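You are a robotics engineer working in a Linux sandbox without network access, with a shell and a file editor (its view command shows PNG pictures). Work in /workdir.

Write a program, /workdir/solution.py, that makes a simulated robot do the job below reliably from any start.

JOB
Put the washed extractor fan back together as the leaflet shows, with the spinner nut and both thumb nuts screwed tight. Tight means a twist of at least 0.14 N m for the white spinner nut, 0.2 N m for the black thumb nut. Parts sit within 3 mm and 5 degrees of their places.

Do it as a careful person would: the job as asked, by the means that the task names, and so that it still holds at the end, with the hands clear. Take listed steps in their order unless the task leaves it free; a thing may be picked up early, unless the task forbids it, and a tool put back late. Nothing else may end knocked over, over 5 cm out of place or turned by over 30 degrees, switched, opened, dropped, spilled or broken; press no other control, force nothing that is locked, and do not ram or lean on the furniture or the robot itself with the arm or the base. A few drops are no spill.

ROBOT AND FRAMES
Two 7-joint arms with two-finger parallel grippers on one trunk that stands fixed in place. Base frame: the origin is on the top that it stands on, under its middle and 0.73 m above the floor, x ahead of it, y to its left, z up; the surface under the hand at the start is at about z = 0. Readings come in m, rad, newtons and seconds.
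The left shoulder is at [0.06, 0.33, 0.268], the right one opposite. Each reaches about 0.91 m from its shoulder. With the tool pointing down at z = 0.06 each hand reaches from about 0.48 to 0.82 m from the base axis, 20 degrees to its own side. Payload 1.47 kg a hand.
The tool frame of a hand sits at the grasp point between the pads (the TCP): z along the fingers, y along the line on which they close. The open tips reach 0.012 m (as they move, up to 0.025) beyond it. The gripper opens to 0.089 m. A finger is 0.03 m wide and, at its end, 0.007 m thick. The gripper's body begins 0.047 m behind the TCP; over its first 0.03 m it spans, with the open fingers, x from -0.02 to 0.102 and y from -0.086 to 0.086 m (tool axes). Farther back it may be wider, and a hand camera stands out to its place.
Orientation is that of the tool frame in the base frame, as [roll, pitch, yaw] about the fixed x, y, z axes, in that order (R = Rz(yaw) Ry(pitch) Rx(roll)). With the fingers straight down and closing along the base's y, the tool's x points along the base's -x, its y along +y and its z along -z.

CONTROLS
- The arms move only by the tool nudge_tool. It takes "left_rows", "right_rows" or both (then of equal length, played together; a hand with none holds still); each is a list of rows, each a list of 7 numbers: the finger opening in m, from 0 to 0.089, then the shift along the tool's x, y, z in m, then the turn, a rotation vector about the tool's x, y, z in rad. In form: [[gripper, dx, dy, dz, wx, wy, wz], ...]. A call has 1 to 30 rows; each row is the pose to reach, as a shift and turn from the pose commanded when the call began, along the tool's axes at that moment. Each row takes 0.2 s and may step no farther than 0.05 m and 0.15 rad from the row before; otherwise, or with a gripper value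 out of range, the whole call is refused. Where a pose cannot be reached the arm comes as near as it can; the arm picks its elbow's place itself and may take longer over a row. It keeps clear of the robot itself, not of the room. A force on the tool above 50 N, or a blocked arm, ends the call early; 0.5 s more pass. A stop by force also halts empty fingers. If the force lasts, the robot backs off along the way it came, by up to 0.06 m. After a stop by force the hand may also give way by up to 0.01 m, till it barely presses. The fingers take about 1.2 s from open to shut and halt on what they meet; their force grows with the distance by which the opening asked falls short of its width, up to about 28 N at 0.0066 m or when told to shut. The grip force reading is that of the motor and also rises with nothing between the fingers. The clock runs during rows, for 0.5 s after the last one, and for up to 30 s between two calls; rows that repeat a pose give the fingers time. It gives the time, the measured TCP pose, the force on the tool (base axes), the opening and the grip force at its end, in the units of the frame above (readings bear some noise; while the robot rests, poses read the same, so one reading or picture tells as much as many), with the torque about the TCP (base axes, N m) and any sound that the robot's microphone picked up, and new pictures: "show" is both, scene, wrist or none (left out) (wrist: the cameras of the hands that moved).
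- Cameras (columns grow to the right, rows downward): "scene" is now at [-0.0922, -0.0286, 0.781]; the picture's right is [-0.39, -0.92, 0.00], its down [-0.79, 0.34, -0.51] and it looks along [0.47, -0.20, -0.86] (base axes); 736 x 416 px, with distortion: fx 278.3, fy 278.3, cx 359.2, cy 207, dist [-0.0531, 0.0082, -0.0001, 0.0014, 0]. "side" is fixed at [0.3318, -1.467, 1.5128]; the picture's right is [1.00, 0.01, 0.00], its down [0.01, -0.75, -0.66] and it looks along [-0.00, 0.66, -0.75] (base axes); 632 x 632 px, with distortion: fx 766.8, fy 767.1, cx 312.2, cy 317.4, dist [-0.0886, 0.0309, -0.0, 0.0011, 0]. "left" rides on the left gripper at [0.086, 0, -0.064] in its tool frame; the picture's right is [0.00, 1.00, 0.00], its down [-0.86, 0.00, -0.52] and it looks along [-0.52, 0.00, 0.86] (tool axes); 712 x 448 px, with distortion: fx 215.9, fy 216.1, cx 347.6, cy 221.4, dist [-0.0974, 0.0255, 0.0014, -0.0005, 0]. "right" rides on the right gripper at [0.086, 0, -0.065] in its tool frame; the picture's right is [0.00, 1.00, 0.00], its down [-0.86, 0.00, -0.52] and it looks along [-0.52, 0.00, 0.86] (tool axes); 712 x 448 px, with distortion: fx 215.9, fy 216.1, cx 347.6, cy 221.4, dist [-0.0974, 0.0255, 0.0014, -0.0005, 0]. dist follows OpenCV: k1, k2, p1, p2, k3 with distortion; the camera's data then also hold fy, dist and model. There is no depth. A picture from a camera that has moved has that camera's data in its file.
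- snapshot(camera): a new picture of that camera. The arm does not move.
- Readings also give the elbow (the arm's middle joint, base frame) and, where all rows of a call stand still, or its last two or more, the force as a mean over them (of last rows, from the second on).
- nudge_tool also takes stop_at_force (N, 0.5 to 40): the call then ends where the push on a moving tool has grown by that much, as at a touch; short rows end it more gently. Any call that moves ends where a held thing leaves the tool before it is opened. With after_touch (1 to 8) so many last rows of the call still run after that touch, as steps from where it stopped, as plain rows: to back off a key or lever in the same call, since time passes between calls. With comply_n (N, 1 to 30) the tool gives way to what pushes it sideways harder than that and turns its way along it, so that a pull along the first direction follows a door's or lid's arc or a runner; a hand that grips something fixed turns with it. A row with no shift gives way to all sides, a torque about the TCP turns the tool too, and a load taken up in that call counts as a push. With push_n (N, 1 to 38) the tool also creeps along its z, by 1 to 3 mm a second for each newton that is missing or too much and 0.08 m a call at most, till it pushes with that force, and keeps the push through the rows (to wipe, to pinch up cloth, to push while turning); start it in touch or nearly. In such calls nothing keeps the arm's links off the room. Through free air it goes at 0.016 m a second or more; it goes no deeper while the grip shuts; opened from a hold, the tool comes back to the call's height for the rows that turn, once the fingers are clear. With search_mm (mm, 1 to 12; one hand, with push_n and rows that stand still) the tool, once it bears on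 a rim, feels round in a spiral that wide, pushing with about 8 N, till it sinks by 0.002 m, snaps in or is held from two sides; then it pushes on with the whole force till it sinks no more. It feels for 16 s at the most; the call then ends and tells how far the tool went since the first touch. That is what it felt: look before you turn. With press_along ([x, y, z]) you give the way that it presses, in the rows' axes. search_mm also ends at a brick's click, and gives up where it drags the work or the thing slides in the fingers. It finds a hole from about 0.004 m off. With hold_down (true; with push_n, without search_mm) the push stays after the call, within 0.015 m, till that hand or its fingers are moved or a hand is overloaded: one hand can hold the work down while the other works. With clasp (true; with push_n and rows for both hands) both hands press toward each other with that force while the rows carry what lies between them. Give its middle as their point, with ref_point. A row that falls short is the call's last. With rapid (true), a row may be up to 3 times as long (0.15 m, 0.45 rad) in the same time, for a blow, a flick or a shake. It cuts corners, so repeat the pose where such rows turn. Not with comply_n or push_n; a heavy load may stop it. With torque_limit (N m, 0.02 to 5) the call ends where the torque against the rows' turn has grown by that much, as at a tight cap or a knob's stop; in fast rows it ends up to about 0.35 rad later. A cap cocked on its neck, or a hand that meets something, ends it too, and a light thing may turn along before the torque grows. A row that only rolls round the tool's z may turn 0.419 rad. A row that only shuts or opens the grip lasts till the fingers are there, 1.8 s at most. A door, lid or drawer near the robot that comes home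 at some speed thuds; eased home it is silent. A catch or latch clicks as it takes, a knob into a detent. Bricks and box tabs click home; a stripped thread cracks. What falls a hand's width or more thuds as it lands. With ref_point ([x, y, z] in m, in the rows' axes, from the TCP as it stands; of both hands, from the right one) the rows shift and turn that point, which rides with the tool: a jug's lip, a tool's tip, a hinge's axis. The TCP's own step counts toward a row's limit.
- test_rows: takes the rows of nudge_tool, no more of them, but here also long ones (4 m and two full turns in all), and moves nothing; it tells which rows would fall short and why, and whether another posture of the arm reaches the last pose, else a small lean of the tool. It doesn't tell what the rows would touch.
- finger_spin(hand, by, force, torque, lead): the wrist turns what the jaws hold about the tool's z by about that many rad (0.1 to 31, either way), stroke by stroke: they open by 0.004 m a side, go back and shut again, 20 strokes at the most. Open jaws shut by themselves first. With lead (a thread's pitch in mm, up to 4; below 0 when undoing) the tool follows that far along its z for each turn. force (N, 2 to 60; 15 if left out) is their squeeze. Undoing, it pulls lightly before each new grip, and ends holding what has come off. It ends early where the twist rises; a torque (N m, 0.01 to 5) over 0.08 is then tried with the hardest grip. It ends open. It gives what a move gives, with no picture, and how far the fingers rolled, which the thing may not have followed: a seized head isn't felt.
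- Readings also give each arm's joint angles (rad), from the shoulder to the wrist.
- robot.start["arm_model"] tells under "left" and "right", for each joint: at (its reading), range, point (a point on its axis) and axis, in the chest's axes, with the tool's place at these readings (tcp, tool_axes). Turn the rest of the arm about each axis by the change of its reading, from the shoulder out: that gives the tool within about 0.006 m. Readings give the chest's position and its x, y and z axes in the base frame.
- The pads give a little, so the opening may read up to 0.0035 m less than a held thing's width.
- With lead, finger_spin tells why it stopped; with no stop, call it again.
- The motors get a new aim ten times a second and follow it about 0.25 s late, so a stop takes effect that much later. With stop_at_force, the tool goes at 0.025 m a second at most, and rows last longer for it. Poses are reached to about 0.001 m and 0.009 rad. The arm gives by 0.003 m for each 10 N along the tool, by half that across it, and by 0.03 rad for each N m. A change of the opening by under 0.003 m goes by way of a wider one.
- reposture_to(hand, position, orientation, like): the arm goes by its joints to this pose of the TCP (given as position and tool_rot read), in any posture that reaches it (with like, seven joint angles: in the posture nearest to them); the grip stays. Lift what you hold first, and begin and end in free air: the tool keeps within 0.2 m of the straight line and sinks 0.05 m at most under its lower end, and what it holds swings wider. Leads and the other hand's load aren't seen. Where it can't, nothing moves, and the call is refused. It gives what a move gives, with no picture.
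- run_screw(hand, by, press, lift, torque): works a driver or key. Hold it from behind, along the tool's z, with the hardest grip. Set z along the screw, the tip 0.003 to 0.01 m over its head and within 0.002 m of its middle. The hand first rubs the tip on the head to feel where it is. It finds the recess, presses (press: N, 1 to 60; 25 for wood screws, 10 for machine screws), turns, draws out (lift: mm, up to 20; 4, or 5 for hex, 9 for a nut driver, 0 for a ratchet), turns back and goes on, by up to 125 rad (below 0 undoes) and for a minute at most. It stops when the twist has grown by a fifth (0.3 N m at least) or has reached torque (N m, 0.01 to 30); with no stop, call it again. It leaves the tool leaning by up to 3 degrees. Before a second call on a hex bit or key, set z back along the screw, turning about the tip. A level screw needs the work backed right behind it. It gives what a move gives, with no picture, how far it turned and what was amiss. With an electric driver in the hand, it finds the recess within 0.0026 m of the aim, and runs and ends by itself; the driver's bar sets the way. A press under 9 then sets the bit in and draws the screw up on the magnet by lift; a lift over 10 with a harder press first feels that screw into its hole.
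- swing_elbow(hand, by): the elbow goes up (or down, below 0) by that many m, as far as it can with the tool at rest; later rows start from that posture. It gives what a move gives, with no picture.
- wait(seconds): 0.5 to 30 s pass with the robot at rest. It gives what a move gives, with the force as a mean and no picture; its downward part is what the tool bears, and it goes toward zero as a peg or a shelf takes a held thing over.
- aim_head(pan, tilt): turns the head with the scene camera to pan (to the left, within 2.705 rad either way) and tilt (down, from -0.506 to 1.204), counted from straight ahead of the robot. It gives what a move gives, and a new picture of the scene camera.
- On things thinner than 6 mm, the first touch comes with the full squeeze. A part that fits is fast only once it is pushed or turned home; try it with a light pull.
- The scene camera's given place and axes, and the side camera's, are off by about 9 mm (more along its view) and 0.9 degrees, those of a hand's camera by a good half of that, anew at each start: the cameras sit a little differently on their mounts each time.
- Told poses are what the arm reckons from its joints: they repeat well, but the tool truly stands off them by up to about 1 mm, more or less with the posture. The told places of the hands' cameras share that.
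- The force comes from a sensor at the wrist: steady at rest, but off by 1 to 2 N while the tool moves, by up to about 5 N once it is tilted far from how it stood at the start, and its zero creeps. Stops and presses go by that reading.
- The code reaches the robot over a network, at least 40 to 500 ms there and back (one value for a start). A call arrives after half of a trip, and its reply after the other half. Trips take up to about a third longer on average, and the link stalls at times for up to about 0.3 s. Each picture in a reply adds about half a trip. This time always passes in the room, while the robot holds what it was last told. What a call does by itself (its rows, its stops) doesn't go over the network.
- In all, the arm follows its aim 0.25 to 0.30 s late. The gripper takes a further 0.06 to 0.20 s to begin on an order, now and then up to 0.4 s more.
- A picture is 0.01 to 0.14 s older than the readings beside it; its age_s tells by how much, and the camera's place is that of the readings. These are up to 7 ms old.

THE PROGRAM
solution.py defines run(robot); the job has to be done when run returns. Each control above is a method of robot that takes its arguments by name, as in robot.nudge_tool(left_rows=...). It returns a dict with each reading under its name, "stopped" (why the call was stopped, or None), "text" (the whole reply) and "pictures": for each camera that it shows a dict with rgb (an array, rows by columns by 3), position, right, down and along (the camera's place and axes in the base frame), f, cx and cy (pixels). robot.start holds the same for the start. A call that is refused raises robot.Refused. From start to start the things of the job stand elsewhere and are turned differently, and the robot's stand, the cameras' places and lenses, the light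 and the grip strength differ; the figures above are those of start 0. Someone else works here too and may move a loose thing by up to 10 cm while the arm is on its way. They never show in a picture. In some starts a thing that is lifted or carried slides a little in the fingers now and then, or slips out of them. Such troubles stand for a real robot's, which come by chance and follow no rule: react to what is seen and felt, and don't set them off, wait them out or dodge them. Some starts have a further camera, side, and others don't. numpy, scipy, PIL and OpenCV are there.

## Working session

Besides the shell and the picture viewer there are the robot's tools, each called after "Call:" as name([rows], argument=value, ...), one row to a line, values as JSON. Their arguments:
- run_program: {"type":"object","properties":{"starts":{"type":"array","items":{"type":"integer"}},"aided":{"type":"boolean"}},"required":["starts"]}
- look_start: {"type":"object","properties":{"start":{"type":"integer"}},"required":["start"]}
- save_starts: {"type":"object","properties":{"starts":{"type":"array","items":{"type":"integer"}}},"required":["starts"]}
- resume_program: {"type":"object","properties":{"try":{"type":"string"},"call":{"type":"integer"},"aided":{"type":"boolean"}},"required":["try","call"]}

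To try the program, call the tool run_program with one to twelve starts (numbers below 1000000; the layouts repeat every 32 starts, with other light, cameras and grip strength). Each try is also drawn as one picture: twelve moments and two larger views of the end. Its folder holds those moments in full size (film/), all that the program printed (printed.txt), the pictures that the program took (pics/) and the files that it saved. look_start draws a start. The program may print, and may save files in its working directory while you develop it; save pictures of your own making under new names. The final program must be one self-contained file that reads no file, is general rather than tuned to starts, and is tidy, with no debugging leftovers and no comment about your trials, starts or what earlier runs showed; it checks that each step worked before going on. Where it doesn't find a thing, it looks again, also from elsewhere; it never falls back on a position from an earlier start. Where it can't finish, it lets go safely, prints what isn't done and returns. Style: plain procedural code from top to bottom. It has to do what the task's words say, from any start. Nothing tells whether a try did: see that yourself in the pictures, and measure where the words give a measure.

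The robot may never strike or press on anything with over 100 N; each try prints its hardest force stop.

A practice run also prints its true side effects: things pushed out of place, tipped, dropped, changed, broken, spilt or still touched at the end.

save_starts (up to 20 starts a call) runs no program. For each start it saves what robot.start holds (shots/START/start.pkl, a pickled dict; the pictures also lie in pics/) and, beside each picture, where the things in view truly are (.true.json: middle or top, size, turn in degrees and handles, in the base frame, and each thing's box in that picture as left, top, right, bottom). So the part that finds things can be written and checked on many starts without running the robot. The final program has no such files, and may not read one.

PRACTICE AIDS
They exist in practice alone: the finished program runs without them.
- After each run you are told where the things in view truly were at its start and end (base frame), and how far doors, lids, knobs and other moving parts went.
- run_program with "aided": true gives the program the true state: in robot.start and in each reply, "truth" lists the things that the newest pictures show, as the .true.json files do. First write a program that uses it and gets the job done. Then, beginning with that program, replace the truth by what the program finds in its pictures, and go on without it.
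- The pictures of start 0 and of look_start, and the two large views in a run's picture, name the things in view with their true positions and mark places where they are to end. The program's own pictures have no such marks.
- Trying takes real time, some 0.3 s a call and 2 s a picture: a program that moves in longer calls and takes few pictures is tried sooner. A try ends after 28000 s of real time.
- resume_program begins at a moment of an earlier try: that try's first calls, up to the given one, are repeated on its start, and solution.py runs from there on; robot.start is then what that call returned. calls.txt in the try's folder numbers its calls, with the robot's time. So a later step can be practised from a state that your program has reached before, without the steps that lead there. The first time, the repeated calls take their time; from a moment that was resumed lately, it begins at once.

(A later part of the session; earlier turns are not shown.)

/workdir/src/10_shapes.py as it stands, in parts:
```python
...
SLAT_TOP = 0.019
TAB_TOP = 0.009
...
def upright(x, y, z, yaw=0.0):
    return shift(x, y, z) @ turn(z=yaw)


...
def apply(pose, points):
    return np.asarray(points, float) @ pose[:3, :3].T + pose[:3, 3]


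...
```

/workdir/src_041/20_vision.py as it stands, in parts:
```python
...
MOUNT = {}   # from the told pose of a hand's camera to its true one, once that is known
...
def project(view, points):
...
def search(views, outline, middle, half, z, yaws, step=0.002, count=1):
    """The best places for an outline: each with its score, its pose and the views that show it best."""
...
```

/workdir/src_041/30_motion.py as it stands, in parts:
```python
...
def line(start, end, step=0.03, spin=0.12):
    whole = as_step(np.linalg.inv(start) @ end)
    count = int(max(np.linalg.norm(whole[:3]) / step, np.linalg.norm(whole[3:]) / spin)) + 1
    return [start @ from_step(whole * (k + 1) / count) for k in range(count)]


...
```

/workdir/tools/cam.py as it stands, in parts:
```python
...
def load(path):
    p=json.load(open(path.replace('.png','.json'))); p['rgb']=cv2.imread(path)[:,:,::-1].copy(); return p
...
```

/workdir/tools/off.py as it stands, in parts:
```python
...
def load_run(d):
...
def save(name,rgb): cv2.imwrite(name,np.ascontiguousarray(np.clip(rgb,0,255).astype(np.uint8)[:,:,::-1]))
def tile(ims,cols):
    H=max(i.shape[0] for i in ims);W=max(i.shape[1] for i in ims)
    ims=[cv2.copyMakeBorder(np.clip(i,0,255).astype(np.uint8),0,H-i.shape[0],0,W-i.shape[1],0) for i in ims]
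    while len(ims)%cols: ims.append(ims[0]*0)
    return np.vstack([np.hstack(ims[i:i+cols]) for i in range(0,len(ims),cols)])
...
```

```bash
cd /workdir && awk '/checkpoint 7$/,/checkpoint 15$/' runs/042_start2016/log.txt | grep -v -E "spot|likely|tray|choice" | cut -c1-215; cat tools/show.py | head -40
```

```text
[447 c253 v45] checkpoint 7
[447 c253 v45] INSTALL slat 0 None
[474 c261 v47]   hover [ 251.3 -589.7    4.1  -90.7] 0.93 truth [([250, -590], [4, 23], -1.0, 0)]
[481 c266 v47]   shut [ 250.6 -590.2   32.1  -90.8] F[-0.3  0.1  0.2] M[-0.02  0.    0.04] gap 4.0 grip 26.0 stop None
[481 c267 v47]   load 0.3
[484 c268 v47] INSTALL slat 0 right
[488 c270 v48]   in hand [ 2.7  0.8  0.  -0.   0.  -0.5] 0 step 0.153 nominal [ 388.7 -200.   114.8  -90. ] truth [([388, -200], [115, 134], 0.0, 0)]
[488 c270 v48]   track [ 323.6 -200.3    0.     0.1] 0.67 123 truth [([301, -201], [0, 114], 0.0, 0)]
[491 c273 v48]   lowered 8.4 [ 389.4 -197.6  125.5  -89.5] F[-0.2  0.   1. ] M[ 0.04 -0.01  0.03] gap 4.0 grip 25.9 stop stopped in row 4 (right hand): the force on the tool changed
[493 c274 v48]   pushed 7.9 [ 389.8 -198.1  125.   -89.6] F[-1.  -0.3  3.2] M[ 0.18  0.06 -0.01] gap 4.0 grip 25.9 stop None
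[493 c274 v48] TROUBLE the slat does not go into its place [ 389.8 -198.1  125.   -89.6] F[-1.  -0.3  3.2] M[ 0.18  0.06 -0.01] gap 4.0 grip 25.9 stop None
[493 c274 v48] INSTALL slat 1 right
[497 c276 v48]   gauged 0.1 [ 422.2 -197.8  117.   -89. ] F[0.  0.4 0.3] M[-0.01  0.01  0.01] gap 4.0 grip 26.3 stop stopped in row 7 (right hand): the force on the tool changed
[497 c276 v48] INSTALL slat 1 right
[499 c278 v49]   in hand [-0.7  0.3  0.   0.  -0.  -0. ] 0 step 0.104 nominal [ 389.4 -199.8  116.1  -90. ] truth [([388, -197], [116, 135], 0.0, 0)]
[499 c278 v49]   track [ 324.  -200.4    0.     0.1] 0.68 123 truth [([301, -201], [0, 114], 0.0, 0)]
[501 c280 v49]   lowered 7.6 [ 389.6 -199.   124.6  -89.5] F[-0.1  0.3 -0.2] M[-0.04 -0.01  0.01] gap 4.0 grip 25.5 stop stopped in row 4 (right hand): the force on the tool changed
[503 c281 v49]   pushed -0.0 [ 389.4 -198.4  117.   -89.6] F[-0.4  0.2  2.9] M[-0.28  0.04 -0.02] gap 4.0 grip 25.4 stop None
[506 c284 v50]   track [ 324.6 -199.9    0.     0.3] 0.67 119 truth [([301, -201], [0, 114], 0.0, 0)]
[506 c284 v50]   check [0.1 0.6] [(np.float64(0.3), np.float64(0.5)), (np.float64(0.3), np.float64(0.5)), (np.float64(9.5), np.float64(0.07))] truth [([389, -199], [89, 108], 0.0, 0)]
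[509 c286 v51]   track [ 324.6 -200.2    0.     0.5] 0.69 124 truth [([301, -201], [0, 114], 0.0, 0)]
[509 c286 v51]   check [ 0.4 -0.8] [(np.float64(-0.2), np.float64(0.71)), (np.float64(-0.2), np.float64(0.71)), (np.float64(15.8), np.float64(0.07))] truth [([389, -199], [89, 108], 0.0, 0)]
[509 c286 v51] checkpoint 8
[509 c286 v51] INSTALL slat 0 None
[526 c292 v53]   hover [ 273.3 -590.2    5.6  -90.6] 0.94 truth [([272, -590], [4, 23], -1.0, 0)]
[534 c297 v53]   shut [ 274.  -590.1   30.6  -90.6] F[-0.5  0.1 -0.2] M[-0.05  0.02  0.06] gap 4.0 grip 25.5 stop None
[535 c298 v53]   load 0.3
[538 c299 v53] INSTALL slat 0 right
[541 c301 v54]   in hand [ 0.7  1.   0.  -0.  -0.  -0.4] 0 step 0.108 nominal [ 369.1 -199.1  115.9  -89.4] truth [([369, -199], [116, 135], 1.0, 0)]
[541 c301 v54]   track [ 324.3 -200.     0.     0.4] 0.66 153 truth [([301, -201], [0, 114], 0.0, 0)]
[544 c303 v54]   lowered 0.1 [ 367.8 -199.5  115.7  -89.4] F[0.1 0.  0.3] M[-0.05  0.04  0.01] gap 4.0 grip 25.1 stop stopped in row 4 (right hand): the force on the tool changed
[547 c306 v55]   track [ 324.8 -200.2    0.     0.3] 0.59 152 truth [([301, -201], [0, 114], 0.0, 0)]
[547 c306 v55]   check [0.7 0.1] [(np.float64(0.4), np.float64(0.91)), (np.float64(0.4), np.float64(0.93)), (np.float64(16.6), np.float64(0.21))] truth [([368, -199], [89, 108], 1.0, 0)]
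[549 c308 v56]   track [ 324.6 -200.1    0.     0.4] 0.78 152 truth [([301, -201], [0, 114], 0.0, 0)]
[549 c308 v56]   check [-0.6 -0.3] [(np.float64(-0.5), np.float64(0.84)), (np.float64(-0.5), np.float64(0.84)), (np.float64(17.7), np.float64(0.21))] truth [([368, -199], [89, 108], 1.0, 0)]
[549 c308 v56] checkpoint 9
[549 c308 v56] INSTALL slat 0 None
[568 c314 v58]   hover [ 230.6 -589.4    4.   -90.5] 0.94 truth [([229, -589], [4, 23], 0.0, 0)]
[574 c319 v58]   shut [ 231.3 -590.1   31.3  -90.4] F[-0.4  0.3  0.1] M[-0.04  0.01  0.04] gap 4.0 grip 25.8 stop None
[575 c320 v58]   load 0.2
[578 c321 v58] INSTALL slat 0 right
[581 c323 v59]   in hand [ 1.5  0.7  0.   0.  -0.  -0.5] 0 step 0.118 nominal [ 346.6 -199.4  115.5  -89.6] truth [([346, -200], [115, 134], 0.0, 0)]
[581 c323 v59]   track [ 324.6 -200.2    0.     0.3] 0.64 183 truth [([301, -201], [0, 114], 0.0, 0)]
[584 c326 v59]   lowered 7.9 [ 345.9 -199.2  124.2  -89.2] F[-0.4 -0.1  0.1] M[-0.06  0.02 -0.04] gap 4.0 grip 25.6 stop stopped in row 4 (right hand): the force on the tool changed
[586 c327 v59]   pushed 6.2 [ 345.9 -198.8  122.5  -89.3] F[-0.4  0.  -0.3] M[-0.02 -0.03  0.  ] gap 4.0 grip 25.7 stop None
[588 c328 v59]   pushed -0.1 [ 345.9 -199.   116.2  -89.3] F[-2.9 -0.2  5.4] M[-0.18  0.07 -0.14] gap 4.0 grip 26.0 stop None
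[591 c331 v60]   track [ 325.  -200.     0.     0.3] 0.56 182 truth [([301, -201], [0, 114], 0.0, 0)]
[591 c331 v60]   check [0.2 0.2] [(np.float64(0.2), np.float64(0.84)), (np.float64(0.2), np.float64(0.84)), (np.float64(16.8), np.float64(0.25))] truth [([346, -198], [89, 108], 0.0, 0)]
[594 c333 v61]   track [ 324.6 -200.1    0.     0.3] 0.8 182 truth [([301, -201], [0, 114], 0.0, 0)]
[594 c333 v61]   check [-0.6 -0.5] [(np.float64(-0.6), np.float64(0.77)), (np.float64(2.6), np.float64(0.22)), (np.float64(18.6), np.float64(0.12))] truth [([346, -198], [89, 108], 0.0, 0)]
[594 c333 v61] checkpoint 10
[594 c333 v61] INSTALL slat 0 None
[613 c339 v63]   hover [ 209.4 -589.4    4.2  -90.5] 0.89 truth [([208, -589], [4, 23], 0.0, 0)]
[620 c344 v63]   shut [ 209.2 -589.2   31.2  -90.6] F[-0.2  0.2  0.3] M[-0.03  0.04  0.04] gap 4.0 grip 26.0 stop None
[621 c345 v63]   load -0.4
[623 c346 v63] INSTALL slat 0 right
[627 c348 v64]   in hand [-12.2   0.9  -0.    0.    0.   -0.4] 0 step 0.087 nominal [ 324.  -199.9  116.9  -89.8] truth [([324, -200], [116, 136], 0.0, 0)]
[627 c348 v64]   track [ 324.6 -200.2    0.     0.3] 0.53 207 truth [([301, -201], [0, 114], 0.0, 0)]
[631 c352 v64]   lowered 14.3 [ 325.1 -212.5  130.5  -88.7] F[ 4.   1.3 -0.1] M[-0.01  0.    0.31] gap 4.0 grip 26.1 stop stopped in row 3 (right hand): the force on the tool changed
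[633 c353 v64]   pushed 11.1 [ 325.1 -212.2  127.4  -88.9] F[ 6.4 -0.1  2. ] M[-0.21 -0.12  0.56] gap 4.4 grip 26.4 stop None
[634 c354 v64]   lowered 7.6 [ 325.7 -212.1  123.9  -89. ] F[ 1.4 -0.3  0.2] M[-0.05 -0.04  0.14] gap 4.0 grip 25.5 stop stopped in row 2 (right hand): the force on the tool changed
[636 c355 v64]   pushed 6.7 [ 326.2 -211.4  123.1  -89.1] F[-0.3  0.4  3.8] M[-0.3  -0.02  0.01] gap 4.0 grip 26.0 stop None
[636 c355 v64] TROUBLE the slat does not go into its place [ 326.2 -211.4  123.1  -89.1] F[-0.3  0.4  3.8] M[-0.3  -0.02  0.01] gap 4.0 grip 26.0 stop None
[636 c355 v64] INSTALL slat 1 right
[640 c357 v64]   gauged -0.2 [ 423.7 -212.1  116.3  -89.1] F[-0.1  0.2  0.8] M[-0.02  0.03  0.01] gap 4.0 grip 25.7 stop stopped in row 7 (right hand): the force on the tool changed
[640 c357 v64] INSTALL slat 1 right
[642 c359 v65]   in hand [15.   0.4  0.   0.   0.   0.3] 0 step 0.133 nominal [ 324.1 -200.   115.8  -90. ] truth [([323, -212], [115, 135], 0.0, 0)]
[642 c359 v65]   track [ 325.1 -200.3    0.     0.3] 0.54 197 truth [([301, -201], [0, 114], 0.0, 0)]
[646 c362 v65]   lowered 9.2 [ 324.4 -197.9  125.6  -89.6] F[-0.1  0.2  0. ] M[-0.01  0.02  0.02] gap 4.0 grip 25.8 stop stopped in row 4 (right hand): the force on the tool changed
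[648 c363 v65]   pushed 8.4 [ 324.5 -197.   124.8  -89.6] F[0.3 0.2 3.2] M[ 0.25  0.01 -0.01] gap 4.0 grip 25.9 stop None
[657 c364 v65]   searched -0.5 [ 323.5 -200.5  115.7  -89.9] F[-0.3  0.1  0.5] M[ 0.03 -0.02  0.03] gap 4.0 grip 25.9 stop stopped in row 3 (right hand): it sank and bears again, or i
[660 c367 v66]   track [ 325.3 -200.5    0.    -0.1] 0.68 208 truth [([301, -201], [0, 114], 0.0, 0)]
[660 c367 v66]   check [-1.3 -0.8] [(np.float64(-1.1), np.float64(0.84)), (np.float64(-1.1), np.float64(0.84)), (np.float64(12.5), np.float64(0.26))] truth [([323, -202], [89, 108], 0.0, 0)]
[662 c369 v67]   track [ 325.2 -200.4    0.    -0. ] 0.69 208 truth [([301, -201], [0, 114], 0.0, 0)]
[662 c369 v67]   check [1.3 1.4] [(np.float64(1.4), np.float64(0.83)), (np.float64(1.4), np.float64(0.83)), (np.float64(20.7), np.float64(0.09))] truth [([323, -202], [89, 108], 0.0, 0)]
[662 c369 v67] checkpoint 11
[662 c369 v67] INSTALL slat 0 None
[682 c375 v69]   hover [ 319.7 -590.1    4.5  -90.5] 0.93 truth [([319, -590], [4, 23], 0.0, 0)]
[689 c380 v69]   shut [ 319.5 -590.4   31.5  -90.4] F[-0.2 -0.1 -0.1] M[-0.01  0.03  0.03] gap 4.0 grip 25.9 stop None
[690 c381 v69]   load 0.5
[692 c382 v69] INSTALL slat 0 right
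[695 c384 v70]   in hand [ 2.5  1.1  0.   0.   0.  -0.5] 0 step 0.158 nominal [ 302.6 -200.8  116.8  -90.1] truth [([303, -201], [117, 136], 0.0, 0)]
[695 c384 v70]   track [ 325.3 -200.2    0.    -0.1] 0.56 243 truth [([301, -201], [0, 114], 0.0, 0)]
[698 c386 v70]   lowered 8.1 [ 302.6 -198.2  124.6  -89.6] F[-0.4  0.   0.3] M[ 0.03 -0.07  0.  ] gap 4.0 grip 25.6 stop stopped in row 4 (right hand): the force on the tool changed
[699 c387 v70]   pushed 8.1 [ 302.7 -198.   124.6  -89.7] F[-1.5 -0.7  2.9] M[ 0.06 -0.01 -0.06] gap 4.0 grip 26.0 stop None
[699 c387 v70] TROUBLE the slat does not go into its place [ 302.7 -198.   124.6  -89.7] F[-1.5 -0.7  2.9] M[ 0.06 -0.01 -0.06] gap 4.0 grip 26.0 stop None
[699 c387 v70] INSTALL slat 1 right
[704 c389 v70]   gauged 0.1 [ 423.8 -198.1  116.4  -89.5] F[-0.2  0.2 -0.1] M[-0.01 -0.01  0.03] gap 4.0 grip 26.2 stop stopped in row 7 (right hand): the force on the tool changed
[704 c389 v70] INSTALL slat 1 right
[706 c391 v71]   in hand [ 1.5  0.1  0.  -0.   0.  -0. ] 0 step 0.127 nominal [ 303.1 -200.1  116.   -89.9] truth [([302, -198], [116, 135], 0.0, 0)]
[706 c391 v71]   track [ 325.3 -200.1    0.    -0. ] 0.61 243 truth [([301, -201], [0, 114], 0.0, 0)]
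[709 c393 v71]   lowered 8.0 [ 302.1 -196.8  124.4  -89.5] F[-0.1 -0.3  0.8] M[ 0.07 -0.02  0.01] gap 4.0 grip 26.0 stop stopped in row 4 (right hand): the force on the tool changed
[710 c394 v71]   pushed 8.0 [ 302.4 -196.6  124.4  -89.6] F[-1.6 -0.4  2.9] M[ 0.03  0.   -0.03] gap 4.0 grip 25.5 stop None
[720 c395 v71]   searched 0.1 [ 301.6 -200.   116.4  -89.5] F[-0.4  0.   0.5] M[-0.01 -0.03  0.03] gap 4.0 grip 25.7 stop stopped in row 3 (right hand): it sank and bears again, or i
[723 c398 v72]   track [ 324.9 -200.1    0.     0.2] 0.6 242 truth [([301, -201], [0, 114], 0.0, 0)]
[723 c398 v72]   check [0.  0.3] [(np.float64(0.2), np.float64(0.93)), (np.float64(0.2), np.float64(0.93)), (np.float64(11.2), np.float64(0.34))] truth [([302, -200], [89, 108], 0.0, 0)]
[725 c400 v73]   track [ 324.2 -200.     0.     0.3] 0.72 242 truth [([301, -201], [0, 114], 0.0, 0)]
[725 c400 v73]   check [-0.8 -0.4] [(np.float64(-0.6), np.float64(0.95)), (np.float64(-0.6), np.float64(0.96)), (np.float64(16.1), np.float64(0.11))] truth [([302, -200], [89, 108], 0.0, 0)]
[725 c400 v73] checkpoint 12
[725 c400 v73] INSTALL slat 0 None
[745 c406 v75]   hover [ 342.  -590.5    4.3  -90.5] 0.93 truth [([341, -590], [4, 23], 0.0, 0)]
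[752 c411 v75]   shut [ 341.6 -590.4   31.5  -90.5] F[-0.1  0.   0. ] M[-0.02  0.03  0.03] gap 4.0 grip 25.5 stop None
[752 c412 v75]   load 0.0
[755 c413 v75] INSTALL slat 0 right
[758 c415 v76]   in hand [ 2.7  1.2  0.  -0.  -0.  -0.4] 0 step 0.23 nominal [ 279.4 -199.8  114.8  -89.7] truth [([279, -200], [115, 134], 0.0, 0)]
[758 c415 v76]   track [ 325.  -200.     0.     0.2] 0.58 272 truth [([301, -201], [0, 114], 0.0, 0)]
[761 c417 v76]   lowered 8.2 [ 280.2 -197.6  124.7  -89.4] F[-0.1  0.   0.5] M[ 0.02 -0.01  0.02] gap 4.0 grip 25.7 stop stopped in row 4 (right hand): the force on the tool changed
[762 c418 v76]   pushed 8.0 [ 280.5 -197.2  124.5  -89.4] F[-1.5 -0.4  4.5] M[ 0.06 -0.01 -0.03] gap 4.0 grip 26.0 stop None
[762 c418 v76] TROUBLE the slat does not go into its place [ 280.5 -197.2  124.5  -89.4] F[-1.5 -0.4  4.5] M[ 0.06 -0.01 -0.03] gap 4.0 grip 26.0 stop None
[762 c418 v76] INSTALL slat 1 right
[767 c420 v76]   gauged -0.0 [ 423.4 -197.6  116.5  -89.4] F[-0.3 -0.2  0.3] M[-0.06 -0.02  0.01] gap 4.0 grip 25.9 stop stopped in row 7 (right hand): the force on the tool changed
[767 c420 v76] INSTALL slat 1 right
[769 c422 v77]   in hand [ 1.7 -0.2  0.   0.  -0.  -0.2] 0 step 0.167 nominal [ 280.3 -199.7  116.4  -89.6] truth [([279, -197], [116, 135], 1.0, 0)]
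[769 c422 v77]   track [ 324.8 -199.9    0.     0.2] 0.58 273 truth [([301, -201], [0, 114], 0.0, 0)]
[774 c426 v77]   lowered 8.0 [ 280.3 -195.4  124.5  -89.1] F[-0.3  0.1  0.3] M[-0.03  0.03 -0.03] gap 4.0 grip 25.8 stop stopped in row 4 (right hand): the force on the tool changed
[775 c427 v77]   pushed 7.9 [ 280.5 -195.2  124.4  -89.2] F[-2.3 -1.2  5.2] M[ 0.02  0.06 -0.12] gap 4.0 grip 25.7 stop None
[792 c428 v77]   searched 3.9 [ 278.2 -194.2  120.5  -88.3] F[1.6 1.5 4.3] M[-0.04 -0.04  0.03] gap 4.0 grip 25.7 stop None
[794 c429 v77]   pushed 3.9 [ 278.  -194.1  120.5  -88.1] F[ 2.4 -0.2  4.2] M[ 0.2  -0.03 -0.14] gap 4.0 grip 25.8 stop None
[811 c430 v77]   searched -6.7 [ 278.2 -188.6  110.   -82.7] F[-2.5 -0.6  5.3] M[0.39 0.06 0.17] gap 4.0 grip 25.7 stop None
[814 c433 v78]   track [ 323.2 -200.6    0.    -0.3] 0.71 272 truth [([301, -201], [0, 114], 0.0, 0)]
[814 c433 v78]   check [-2.1 -2.9] [(np.float64(-2.5), np.float64(0.19)), (np.float64(2.3), np.float64(0.14)), (np.float64(13.9), np.float64(0.19))] truth [([301, -199], [89, 108], 0.0, 0)]
[816 c435 v79]   track [ 323.6 -199.7    0.    -0.3] 0.61 272 truth [([301, -201], [0, 114], 0.0, 0)]
[816 c435 v79]   check [2.8 4.7] [(np.float64(3.7), np.float64(0.12)), (np.float64(10.6), np.float64(0.11)), (np.float64(12.7), np.float64(0.09))] truth [([301, -199], [89, 108], 0.0, 0)]
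[816 c435 v79] SKIPPED a slat has left its slots
[816 c435 v79] checkpoint 13
[816 c435 v79] INSTALL slat 0 None
[827 c441 v81]   hover [ 298.1 -589.9    4.   -90.6] 0.94 truth [([297, -590], [4, 23], 0.0, 0)]
[834 c446 v81]   shut [ 297.7 -590.1   32.5  -90.8] F[-0.1 -0.1 -0.2] M[ 0.04 -0.01  0.01] gap 4.0 grip 26.0 stop None
[835 c447 v81]   load 0.2
[838 c448 v81] INSTALL slat 0 right
[841 c450 v82]   in hand [ 1.2  1.   0.   0.  -0.  -0.5] 0 step 0.126 nominal [ 257.1 -200.2  116.5  -90.3] truth [([257, -200], [116, 136], 0.0, 0)]
[841 c450 v82]   track [ 323.6 -199.6    0.    -0.3] 0.65 271 truth [([301, -201], [0, 114], 0.0, 0)]
[845 c454 v82]   lowered 7.1 [ 256.7 -198.5  124.6  -89.8] F[ 0.1 -0.1 -0.5] M[-0.02  0.03  0.01] gap 4.0 grip 26.1 stop stopped in row 4 (right hand): the force on the tool changed
[847 c455 v82]   pushed 0.0 [ 256.8 -198.5  117.5  -89.9] F[-1.6 -1.6  4.5] M[ 0.08  0.05 -0.03] gap 4.0 grip 25.8 stop None
[850 c458 v83]   track [ 323.7 -199.9    0.    -0.3] 0.7 272 truth [([301, -201], [0, 114], 0.0, 0)]
[850 c458 v83]   check [ 0.8 -0.4] [(np.float64(0.2), np.float64(0.75)), (np.float64(0.2), np.float64(0.73)), (np.float64(16.2), np.float64(0.14))] truth [([257, -198], [89, 108], 0.0, 0)]
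[852 c460 v84]   track [ 324.3 -199.6    0.    -0.2] 0.63 267 truth [([301, -201], [0, 114], 0.0, 0)]
[852 c460 v84]   check [-1.  1.] [(np.float64(-0.0), np.float64(0.61)), (np.float64(-0.0), np.float64(0.61)), (np.float64(10.0), np.float64(0.09))] truth [([257, -198], [89, 108], 0.0, 0)]
[852 c460 v84] checkpoint 15
import sys
exec(open('/workdir/tools/off.py').read())
run=sys.argv[1]; V=load_run(run)
idx=eval(sys.argv[2]) if len(sys.argv)>2 and sys.argv[2]!='-' else range(len(V))
sc=float(sys.argv[3]) if len(sys.argv)>3 else 1.0
cols=int(sys.argv[4]) if len(sys.argv)>4 else 2
crop=eval(sys.argv[5]) if len(sys.argv)>5 else None
ims=[]
for i in idx:
    v=dict(V[i])
    if crop: v['rgb']=v['rgb'][crop[1]:crop[3],crop[0]:crop[2]]
    ims.append(draw(v,sc=sc,text=f"{i} {v['tag']}"))
save('/workdir/v/a.png',tile(ims,cols))
```

```bash
cd /workdir; cat tools/off.py; cat tools/t_slatstat.py; ls runs | sed 's/_start.*//' | uniq -c | tail -22
```

```text
## Context 4: slat_in_hand (cream step) ok. Flat slat plan: right grips across width 45 mm off centre, hand-over at 45 deg leans to left hand, left installs it
## Batch 028 (12 aided, NOSPIN): 3,33,38,39,40,55,58 complete; 19/63 "no hold in reach" for slats near foot; 32 collar lost + rack pushed; 37 slat dropped flat; 46 nut by tray rim; 63 collar at head pole
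## Context 5: src_028 = copy before tray model / fallen slat / reseat rewrite
## Context 6: tools/final.sh builds tidy file (strips dbg( and # DEV lines). batch 033 = aided, full spin, hard layouts
## Batch 033 (aided, starts 64 78 83 84 87 95 71 35 69 104 82 76): 8/12. 78 spinner (r99) arm blocked; 71 bar on tray rim no hold; 76 collar (.114,-.248) no hold; 82 passed slat ended on top; 64/69/82 50 N stops; 87/95 frame turned 5/17 deg; 35 'fan does not stay put'; 84 4 bumps at spinner
batch 035 launched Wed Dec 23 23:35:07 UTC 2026
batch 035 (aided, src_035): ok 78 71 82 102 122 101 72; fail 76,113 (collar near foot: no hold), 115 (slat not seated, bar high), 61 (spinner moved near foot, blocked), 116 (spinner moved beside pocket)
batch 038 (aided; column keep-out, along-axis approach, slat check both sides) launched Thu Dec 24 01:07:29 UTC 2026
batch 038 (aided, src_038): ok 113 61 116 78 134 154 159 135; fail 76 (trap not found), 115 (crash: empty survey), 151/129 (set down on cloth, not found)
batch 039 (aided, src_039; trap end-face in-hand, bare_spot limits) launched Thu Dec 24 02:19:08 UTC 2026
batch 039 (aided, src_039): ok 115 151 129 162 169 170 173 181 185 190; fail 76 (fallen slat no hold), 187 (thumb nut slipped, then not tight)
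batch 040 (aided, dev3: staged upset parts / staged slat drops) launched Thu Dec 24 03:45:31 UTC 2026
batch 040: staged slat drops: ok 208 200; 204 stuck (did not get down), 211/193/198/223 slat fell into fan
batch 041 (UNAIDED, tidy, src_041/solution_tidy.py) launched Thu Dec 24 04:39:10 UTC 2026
import glob,json,pickle,numpy as np,cv2,sys,os
np.set_printoptions(suppress=True,linewidth=200)
exec(''.join(open(f).read() for f in sorted(glob.glob('/workdir/src/[0-9]*.py'))))
def dbg(*a): print(*a)
def mm6(T): return np.round(as_step(T)*[1000,1000,1000,57.3,57.3,57.3],1)
def mm(T): return np.round(np.r_[T[:3,3]*1000,np.degrees(yaw_of(T))],1)
def load_run(d):
    d=sorted(glob.glob(f'/workdir/runs/{d}*'))[0]
    V=pickle.load(open(d+'/views.pkl','rb'))
    fs=[f for f in sorted(glob.glob(d+'/pics/*.json'),key=lambda f:int(os.path.basename(f).split('_')[0])) if ('left' in f or 'right' in f) and 'true' not in f]
    J=[(f,json.load(open(f))) for f in fs]
    k=0
    for v in V:
        while not(v['hand'] in os.path.basename(J[k][0]) and np.allclose(J[k][1]['position'],v['told'][:3,3],atol=2e-5)): k+=1
        v['file']=J[k][0].replace('.json','.png'); k+=1
        v['rgb']=cv2.imread(v['file'])[:,:,::-1].copy()
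        v['image']=cv2.GaussianBlur(v['rgb'].astype(np.float32),(0,0),0.6)
        MOUNT[v['hand']]=v['mount']
    return V
def true_things(start):
    th={}
    for f in glob.glob(f'/workdir/shots/{start%32}/pics/*.true.json'):
        for t in json.load(open(f))['things']: th[(t['name'],tuple(t['centre']))]=t
    return list(th.values())
def save(name,rgb): cv2.imwrite(name,np.ascontiguousarray(np.clip(rgb,0,255).astype(np.uint8)[:,:,::-1]))
def tile(ims,cols):
    H=max(i.shape[0] for i in ims);W=max(i.shape[1] for i in ims)
    ims=[cv2.copyMakeBorder(np.clip(i,0,255).astype(np.uint8),0,H-i.shape[0],0,W-i.shape[1],0) for i in ims]
    while len(ims)%cols: ims.append(ims[0]*0)
    return np.vstack([np.hstack(ims[i:i+cols]) for i in range(0,len(ims),cols)])
def draw(v,outline=None,pose=None,sc=1.0,text=None,im=None):
    if im is None: im=cv2.resize(v['rgb'],None,fx=sc,fy=sc,interpolation=cv2.INTER_CUBIC if sc>=1 else cv2.INTER_AREA)
    if outline is not None:
        P=apply(pose,outline[:,:3]); uv=(project(v,P)+.5)*sc-.5; ok=in_sight(v,P)
        for (a,b),o in zip(uv,ok):
            if abs(a)<5000 and abs(b)<5000: cv2.circle(im,(int(round(a)),int(round(b))),0 if sc<2 else 1,(255,0,0) if o else (0,0,255),-1)
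    if text is not None: cv2.putText(im,str(text),(3,14),0,0.5,(255,255,0),1)
    return im
FORCE=[]
def tr(*a): return ""
def tri(obs):
    "obs: [(view,(u,v))]"
    r=least_squares(lambda p: np.concatenate([project(v,p)-np.array(uv) for v,uv in obs]),np.r_[camera_of(obs[0][0])[:2,3],0.0])
    return np.round(r.x*1000,1),np.round(abs(r.fun).max(),1)
def onz(v,uv,z):
    r=least_squares(lambda p: project(v,np.r_[p,z])-np.array(uv),camera_of(v)[:2,3]); return np.round(r.x*1000,1)
def kind_of(part): return ("kind%d" % [id(k) for k in DROPPED[part.name]].index(id(part))) if part.fallen or part.upset else ""
import re,glob,numpy as np
for f in sorted(glob.glob('/workdir/runs/03[35]_start*/log.txt')):
    L=open(f).read().replace('np.float64','').split('\n'); lean=0; out=[]
    for i,l in enumerate(L):
        if 'choice' in l: lean=float(re.findall(r'\[([^\]]*)\]',l)[2].split()[4])
        m=re.search(r'v(\d+)\]\s+in hand \[([^\]]*)\] (\S+) step (\S+)',l)
        if m:
            s=np.array(m[2].split(),float); seq=[]
            for k in L[i+1:i+14]:
                if 'INSTALL' in k: break
                q=re.search(r'(lowered|pushed|searched) (\S+)',k)
                if q: seq.append(q[1][0]+q[2])
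                if 'TROUBLE' in k: seq.append('FAIL')
            print(f.split('/')[3][:3],f.split('/')[3][9:],'v'+m[1],'lean',lean,'x',s[0],'y',s[1],'yaw',s[5],'share',m[3],'step',m[4],' '.join(seq))
      1 021
      1 022
      1 023
      4 024
      1 025
      1 026
      4 027
     12 028
      1 029
      1 030
      1 031
      1 032
     12 033
      1 034
     12 035
      4 036
      2 037
     12 038
     12 039
     12 040
     12 041
     12 042
```

```bash
cd /workdir && cat > tools/t_slatstat2.py <<'E'
import re,glob,numpy as np,pickle,sys
R=[]
for f in sorted(sum([glob.glob(f'/workdir/runs/{b}_start*/log.txt') for b in sys.argv[1].split(',')],[])):
    L=open(f).read().replace('np.float64','').split('\n'); lean=0; first=True
    for i,l in enumerate(L):
        if 'choice' in l: lean=float(re.findall(r'\[([^\]]*)\]',l)[2].split()[4]); first=True
        m=re.search(r'v(\d+)\]\s+in hand \[([^\]]*)\] (\S+) step (\S+) nominal \[([^\]]*)\] truth (.*)',l)
        if m:
            s=np.array(m[2].split(),float); n=np.array(m[5].split(),float); t=eval(m[6]); seq=[]
            if not t: continue
            t=t[0]
            for k in L[i+1:i+14]:
                if 'INSTALL' in k: break
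                q=re.search(r'(lowered|pushed|searched) (\S+)',k)
                if q: seq.append(q[1][0]+q[2])
                if 'TROUBLE' in k: seq.append('FAIL')
            a=np.radians(n[3]); d=np.array(t[0])-n[:2]
            tx=d@[np.cos(a),np.sin(a)]; ty=d@[-np.sin(a),np.cos(a)]
            tz=(t[1][0]+t[1][1])/2-9.5-n[2]
            R.append(dict(run=f.split('/')[3],v=int(m[1]),lean=lean,first=first,s=s,n=n,tx=tx,ty=ty,tz=tz,tilt=t[3],step=float(m[4]),seq=seq))
            first=False
pickle.dump(R,open('/tmp/slatR.pkl','wb'))
F=[r for r in R if r['first']]
print(len(R),len(F))
for run in sorted({r['run'] for r in R}):
    print(run[:3],run[9:].ljust(5),' '.join(f"{'' if r['first'] else '*'}{r['s'][0]:+.1f}/{r['tx']:+.1f}{'F' if 'FAIL' in r['seq'] else 'p' if len(r['seq'])>1 else ''}" for r in R if r['run']==run))
print('slid:',[(r['run'][:3]+r['run'][9:],r['v'],round(r['tx'],1),round(r['ty'],1),round(r['tz'],1),r['tilt']) for r in F if abs(r['tx'])>2 or abs(r['tz'])>2 or r['tilt']>1])
E
python3 tools/t_slatstat2.py 038,039,042
```

```text
289 251
038 113   +0.2/+1.8p -0.2/+0.8p +0.0/+0.7F *+0.2/+1.2p +1.0/+1.8F *-0.2/+0.9p +0.5/+1.8F *-0.2/+0.7p +0.7/+1.4p +0.7/+1.6p
038 115   +0.0/+0.1p +1.7/+0.4F *-0.5/-0.9p +0.5/-0.1p -0.2/-0.6p +0.5/-0.1 -1.7/-1.5p +1.0/+0.5
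038 116   +3.5/-1.0F *+0.2/-4.4p +3.7/+0.3F *+0.5/-3.9p +0.7/-0.8p +2.2/-1.4F *-0.2/-3.7p -0.2/-1.1p +1.2/-0.6 +1.2/+0.6p
038 129   -0.7/-0.8 +0.2/-1.0 +0.5/-0.4p +0.5/-1.4 +0.5/-0.4 +0.7/-0.9 +0.2/-0.8p
038 134   +0.0/+1.2 +0.0/+0.6p +0.5/+1.5p +0.2/+1.7 -0.2/+0.6p +0.2/+1.0 -0.5/-1.0p
038 135   +1.5/-0.1 +0.7/-0.5 +1.2/+0.2p +1.0/-0.3 +0.7/-0.5 +1.0/-0.1p +0.7/+0.0p
038 151   -0.2/-0.7 +1.2/-0.3 +1.2/-0.7 +1.0/-0.4 +0.5/-1.0 +1.2/-0.3p +0.7/-1.1
038 154   +0.5/-1.2 +0.5/-0.8p +0.7/-0.4p +1.0/-0.3 +1.5/+0.6F *-1.2/-2.3 +0.2/-1.0 +0.5/-1.2
038 159   +1.5/+0.4p +0.0/+1.4 +0.2/+2.0 +2.0/+1.6p +0.7/+1.5 +0.0/+1.6 +2.2/+1.1
038 61    +0.2/-0.7p +1.0/-0.4 +1.2/-0.3p +0.5/-1.0 +0.0/-1.3p +0.2/-1.1p +0.5/-0.8p
038 76    +1.0/+1.8 +0.5/+1.2 +1.0/+2.2 +0.5/+1.4p +0.7/+1.9 +0.3/+1.2p +0.5/+1.2p
038 78    +0.5/-0.5p +0.2/-0.6 +0.0/-0.6 +0.5/-0.3 +0.5/-0.6p +0.2/-0.3 +0.0/-0.7
039 115   -0.5/+0.2p +0.7/+0.1 -1.5/-1.3p +1.2/+0.1 -0.7/-0.8 +0.5/-0.4p +0.7/+0.1
039 129   +0.7/-0.5 +0.7/-1.0 -0.7/-1.2 +1.0/-0.8p +0.5/-0.4 +0.5/-0.1 +0.5/-1.0
039 151   +1.0/-0.1 +1.2/+0.1 +0.2/-1.0p +0.7/-0.9p +0.7/-1.0p +1.0/-0.8 -0.7/-1.3
039 162   +0.7/-0.4F *-0.2/-1.4p +0.7/-0.0p +0.0/+0.2F *+1.0/-0.1 +0.5/-0.5p +0.2/-0.1p +0.7/-0.2F *+0.0/-0.9 +0.2/+0.3
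039 169   +0.0/+1.3 +0.5/+1.6 +0.5/+1.8p +0.2/+1.7 +0.2/+2.0p -0.0/+1.2 +0.2/+1.9p
039 170   +1.0/-0.6p +0.2/-1.3p +0.2/-0.6 +0.7/-0.4 +0.5/-1.1 +0.5/-0.3 +0.7/-0.1
039 173   +0.5/+0.4p +0.2/+0.8p +0.5/+0.3F *+0.0/+0.2p +0.2/+0.2p +0.0/+0.0p +0.0/-0.1 +0.2/+0.3
039 181   +0.7/+1.3F *-0.2/+0.5p +1.0/+1.8p +1.2/+2.1 +0.7/+2.0F *+0.0/+1.7 +1.5/+2.1 +1.0/+1.7 +1.0/+2.3
039 185   +0.7/+0.8 +0.2/-0.1p +0.5/-0.0 +0.2/-0.4p +0.5/+0.0 +0.5/+0.0 +0.2/-0.2F *+0.2/-0.6p
039 187   +0.7/-0.4p +0.7/-0.2p +0.5/-0.4 +0.7/-0.7F *-0.5/-1.9p +0.2/-0.9p +0.5/-0.3 -0.2/-0.8F *+0.0/-0.3p
039 190   +0.5/+0.1 +1.0/+0.4p +1.2/-0.0 +0.2/-0.1p +1.2/+0.2p +1.0/-0.0F *+0.2/-0.6 +1.0/+0.5F *+0.0/-0.7p
039 76    +0.7/+1.3p +0.2/+1.8p +0.7/+2.6 +0.5/+1.9 +0.2/+1.5 +0.2/+2.2
042 1007  +1.0/-0.3p +0.5/-1.1p +0.7/-1.1p +0.7/-0.6p +0.7/-0.4p +0.2/-1.7p +1.0/-1.0p
042 1012  +0.5/-0.8F *+0.0/-0.3p +3.7/-0.1F *+0.2/-4.5p +3.0/+0.1F *+0.0/-3.6p +0.7/-0.7F *+0.0/-1.0p +0.0/-0.0F *+0.2/-0.4p +4.5/-0.1F *-0.2/-5.4p *-3.2/-4.4F *-0.5/-0.7 +0.2/-0.5
042 1016  +0.5/-0.6 +0.5/-1.0p +0.0/-1.7 +0.7/-0.3p +1.0/-1.1p +0.5/-0.7p +0.7/-0.8
042 2016  +2.7/-0.0F *-0.7/-2.8p +0.7/-0.1 +1.5/+0.6p -12.2/+0.1F *+15.0/+12.0p +2.5/+0.2F *+1.5/-2.1p +2.7/+0.2F *+1.7/-2.7p +1.2/-0.2p
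042 2018  +0.2/+0.1p +0.2/+0.0 +1.0/+0.4 +0.0/-0.1p +0.7/-0.5 +0.0/+0.4 +0.5/+0.1
042 2019  +0.7/+0.4 +0.5/+0.4 +1.5/+1.3 +0.5/+0.0p +0.7/+1.3p +0.5/-0.1 +1.0/-0.1F *+0.0/-0.9
042 2020  +0.0/-0.4p +0.0/-0.6p +0.7/+0.5p +0.7/+0.4 -0.2/-0.9F *+0.2/+0.2p -0.2/-0.3 +0.0/-0.1p
042 2021  +1.0/+0.3 +1.0/+0.6 +1.0/+1.0 +1.2/+1.2F *-1.0/-0.5 +1.0/+1.0p +0.5/-0.2 +0.7/+0.4p
042 2022  +0.7/+1.3 +0.7/+1.0 +0.0/+0.6p +0.7/+1.3F *+0.0/+1.0 +1.0/+1.8 +1.0/+1.5 +0.5/+1.8
042 2023  +0.5/-0.9F *+0.0/-1.2p +0.2/-0.1p +0.5/+0.4p +0.2/-0.3p +0.0/-0.5p +0.0/-0.2p +0.2/-0.1
042 2024  -1.2/+0.8 +0.2/+1.0 +0.0/+0.5p +0.5/+0.9 +0.5/+1.5 +0.7/+1.1 +0.5/+1.3
042 2026  +1.0/+0.1 +1.2/+0.2p +0.2/+0.1p +0.5/-0.3p +1.0/-0.1 +0.5/-0.6F *+0.2/-0.0 +1.0/+0.3F *+0.2/-0.9
slid: [('038113', 59, np.float64(0.7), np.float64(-0.6), np.float64(-2.2), 0), ('038154', 74, np.float64(0.6), np.float64(-0.4), np.float64(-3.5), 0), ('03876', 76, np.float64(2.2), np.float64(-0.7), np.float64(-0.2), 0), ('03876', 81, np.float64(1.4), np.float64(-0.1), np.float64(-2.6), 0), ('039162', 56, np.float64(0.2), np.float64(-0.5), np.float64(-2.8), 0), ('039162', 62, np.float64(-0.5), np.float64(-0.6), np.float64(-2.1), 0), ('039162', 72, np.float64(-0.2), np.float64(-0.2), np.float64(-3.0), 0), ('039169', 65, np.float64(2.0), np.float64(0.1), np.float64(0.4), 0), ('039181', 57, np.float64(2.1), np.float64(-0.4), np.float64(-1.0), 0), ('039181', 62, np.float64(2.0), np.float64(-0.4), np.float64(-3.0), 1), ('039181', 68, np.float64(2.1), np.float64(-0.3), np.float64(-1.9), 0), ('039181', 78, np.float64(2.3), np.float64(-0.7), np.float64(-0.7), 0), ('039185', 87, np.float64(-0.2), np.float64(-0.3), np.float64(-2.4), 0), ('039187', 80, np.float64(-0.7), np.float64(-0.7), np.float64(-2.9), 1), ('03976', 63, np.float64(2.6), np.float64(-0.0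), np.float64(0.2), 0), ('03976', 78, np.float64(2.2), np.float64(-0.1), np.float64(0.2), 0), ('0422019', 60, np.float64(0.0), np.float64(-0.3), np.float64(-2.9), 0), ('0422019', 82, np.float64(-0.1), np.float64(-0.1), np.float64(-3.1), 0), ('0422021', 62, np.float64(1.2), np.float64(-0.4), np.float64(-3.3), 0), ('0422022', 60, np.float64(1.3), np.float64(-0.5), np.float64(-2.3), 0), ('0422026', 76, np.float64(0.3), np.float64(-0.5), np.float64(-10.9), 0)]
```

```bash
cd /workdir && cat > /tmp/t1.py <<'E'
exec(open('/workdir/tools/off.py').read())
R=pickle.load(open('/tmp/slatR.pkl','rb'))
sel=[r for r in R if r['first'] and (r['s'][0]>2.4 or r['s'][0]<-1.4)]+[r for r in R if r['first'] and r['run']=='042_start2018'][:3]
ims=[]; cache={}
for r in sel[:16]:
    if r['run'] not in cache: cache={r['run']:load_run(r['run'])}
    v=cache[r['run']][r['v']]; MOUNT[v['hand']]=v['mount']
    pose=upright(*r['n'][:3]/1000,np.radians(r['n'][3]))
    uv=project(v,apply(pose,[[0.088,0,TAB_TOP],[0.076,0,TAB_TOP],[0.076,0,SLAT_TOP]]))
    c=np.round(uv[0]).astype(int); x0,y0=c[0]-25,c[1]-22; sc=8
    im=cv2.resize(v['rgb'][y0:y0+50,x0:x0+50],None,fx=sc,fy=sc,interpolation=cv2.INTER_CUBIC).copy()
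    for p in uv:
        q=((p-[x0,y0]+.5)*sc-.5).astype(int); cv2.line(im,(q[0]+35,q[1]),(q[0]+60,q[1]),(255,0,0),1)
    cv2.putText(im,f"{r['run']} v{r['v']} {r['s'][0]} l{r['lean']}",(3,14),0,0.5,(255,0,0),1)
    ims.append(im)
save('/tmp/a.png',tile(ims,4))
for r in R:
    if 'FAIL' in r['seq']: print(r['run'][:3],r['run'][9:],'' if r['first'] else '*','lean',r['lean'],'x',r['s'][0],'y',r['s'][1],'tz',round(r['tz'],1),' '.join(r['seq']))
E
python3 /tmp/t1.py
```

```text
038 113  lean 0.0 x 0.0 y -0.6 tz -2.2 l10.0 p9.6 FAIL
038 113  lean 0.0 x 1.0 y -0.6 tz 0.8 l7.8 p6.9 FAIL
038 113  lean 0.0 x 0.5 y -0.9 tz 0.2 l7.5 p7.4 FAIL
038 115  lean 0.0 x 1.7 y 1.2 tz -0.4 l8.1 p6.3 p5.9 FAIL
038 116  lean -21.5 x 3.5 y -0.2 tz 0.2 l7.6 p6.7 FAIL
038 116  lean -21.5 x 3.7 y 0.1 tz 0.3 l7.1 p5.9 FAIL
038 116  lean -17.2 x 2.2 y 0.1 tz 0.0 l7.8 p7.5 FAIL
038 154  lean 0.0 x 1.5 y -0.7 tz -3.5 l10.5 p9.2 FAIL
039 162  lean 0.0 x 0.7 y -1.2 tz 0.1 l7.9 p7.5 FAIL
039 162  lean 0.0 x 0.0 y -1.4 tz -2.8 l9.2 p2.6 p2.6 FAIL
039 162  lean 0.0 x 0.7 y -1.4 tz -3.0 l2.8 p2.8 FAIL
039 173  lean 0.0 x 0.5 y -1.5 tz 0.0 l7.6 p6.9 FAIL
039 181  lean 0.0 x 0.7 y 0.8 tz -0.2 l9.2 p8.3 FAIL
039 181  lean 0.0 x 0.7 y 0.0 tz -3.0 l9.7 p3.7 p2.9 FAIL
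039 185  lean 0.0 x 0.2 y 0.4 tz -2.4 l10.9 p3.0 p3.0 FAIL
039 187  lean 0.0 x 0.7 y -1.4 tz -2.9 l11.2 p5.0 p3.0 p3.0 FAIL
039 187  lean 0.0 x -0.2 y -0.8 tz 0.2 l2.6 p2.6 FAIL
039 190  lean 0.0 x 1.0 y 0.6 tz -0.1 l8.5 p7.4 FAIL
039 190  lean 0.0 x 1.0 y 1.1 tz 0.3 l7.7 p7.4 FAIL
042 1012  lean 0.0 x 0.5 y -0.5 tz 0.2 l7.7 p6.6 FAIL
042 1012  lean -21.5 x 3.7 y -1.9 tz -0.2 l7.9 p6.8 FAIL
042 1012  lean -17.2 x 3.0 y -1.4 tz 0.4 l8.0 p7.4 FAIL
042 1012  lean 0.0 x 0.7 y -0.4 tz -0.2 l8.7 p8.6 FAIL
042 1012  lean 0.0 x 0.0 y -2.7 tz -0.6 l8.1 p7.3 FAIL
042 1012  lean -25.8 x 4.5 y -1.3 tz 0.0 l8.5 p5.8 p4.4 FAIL
042 1012 * lean -25.8 x -3.2 y -1.7 tz 0.2 l11.7 p3.4 p3.2 FAIL
042 2016  lean 0.0 x 2.7 y 0.8 tz 0.2 l8.4 p7.9 FAIL
042 2016  lean 0.0 x -12.2 y 0.9 tz -0.4 l14.3 p11.1 l7.6 p6.7 FAIL
042 2016  lean 0.0 x 2.5 y 1.1 tz 0.2 l8.1 p8.1 FAIL
042 2016  lean 0.0 x 2.7 y 1.2 tz 0.2 l8.2 p8.0 FAIL
042 2019  lean 0.0 x 1.0 y 0.3 tz -3.1 l9.4 p3.0 p3.0 FAIL
042 2020  lean 0.0 x -0.2 y -0.7 tz 0.8 l7.6 p7.4 FAIL
042 2021  lean 0.0 x 1.2 y -0.3 tz -3.3 l10.3 p3.9 p3.8 FAIL
042 2022  lean 0.0 x 0.7 y 1.5 tz -2.3 l9.5 p2.4 p2.5 FAIL
042 2023  lean 0.0 x 0.5 y 0.8 tz -0.2 l8.0 p7.2 FAIL
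042 2026  lean 0.0 x 0.5 y -1.1 tz 0.3 l6.6 p7.0 FAIL
042 2026  lean 0.0 x 1.0 y -1.3 tz -10.9 l18.1 p11.2 l10.8 p10.8 FAIL
```

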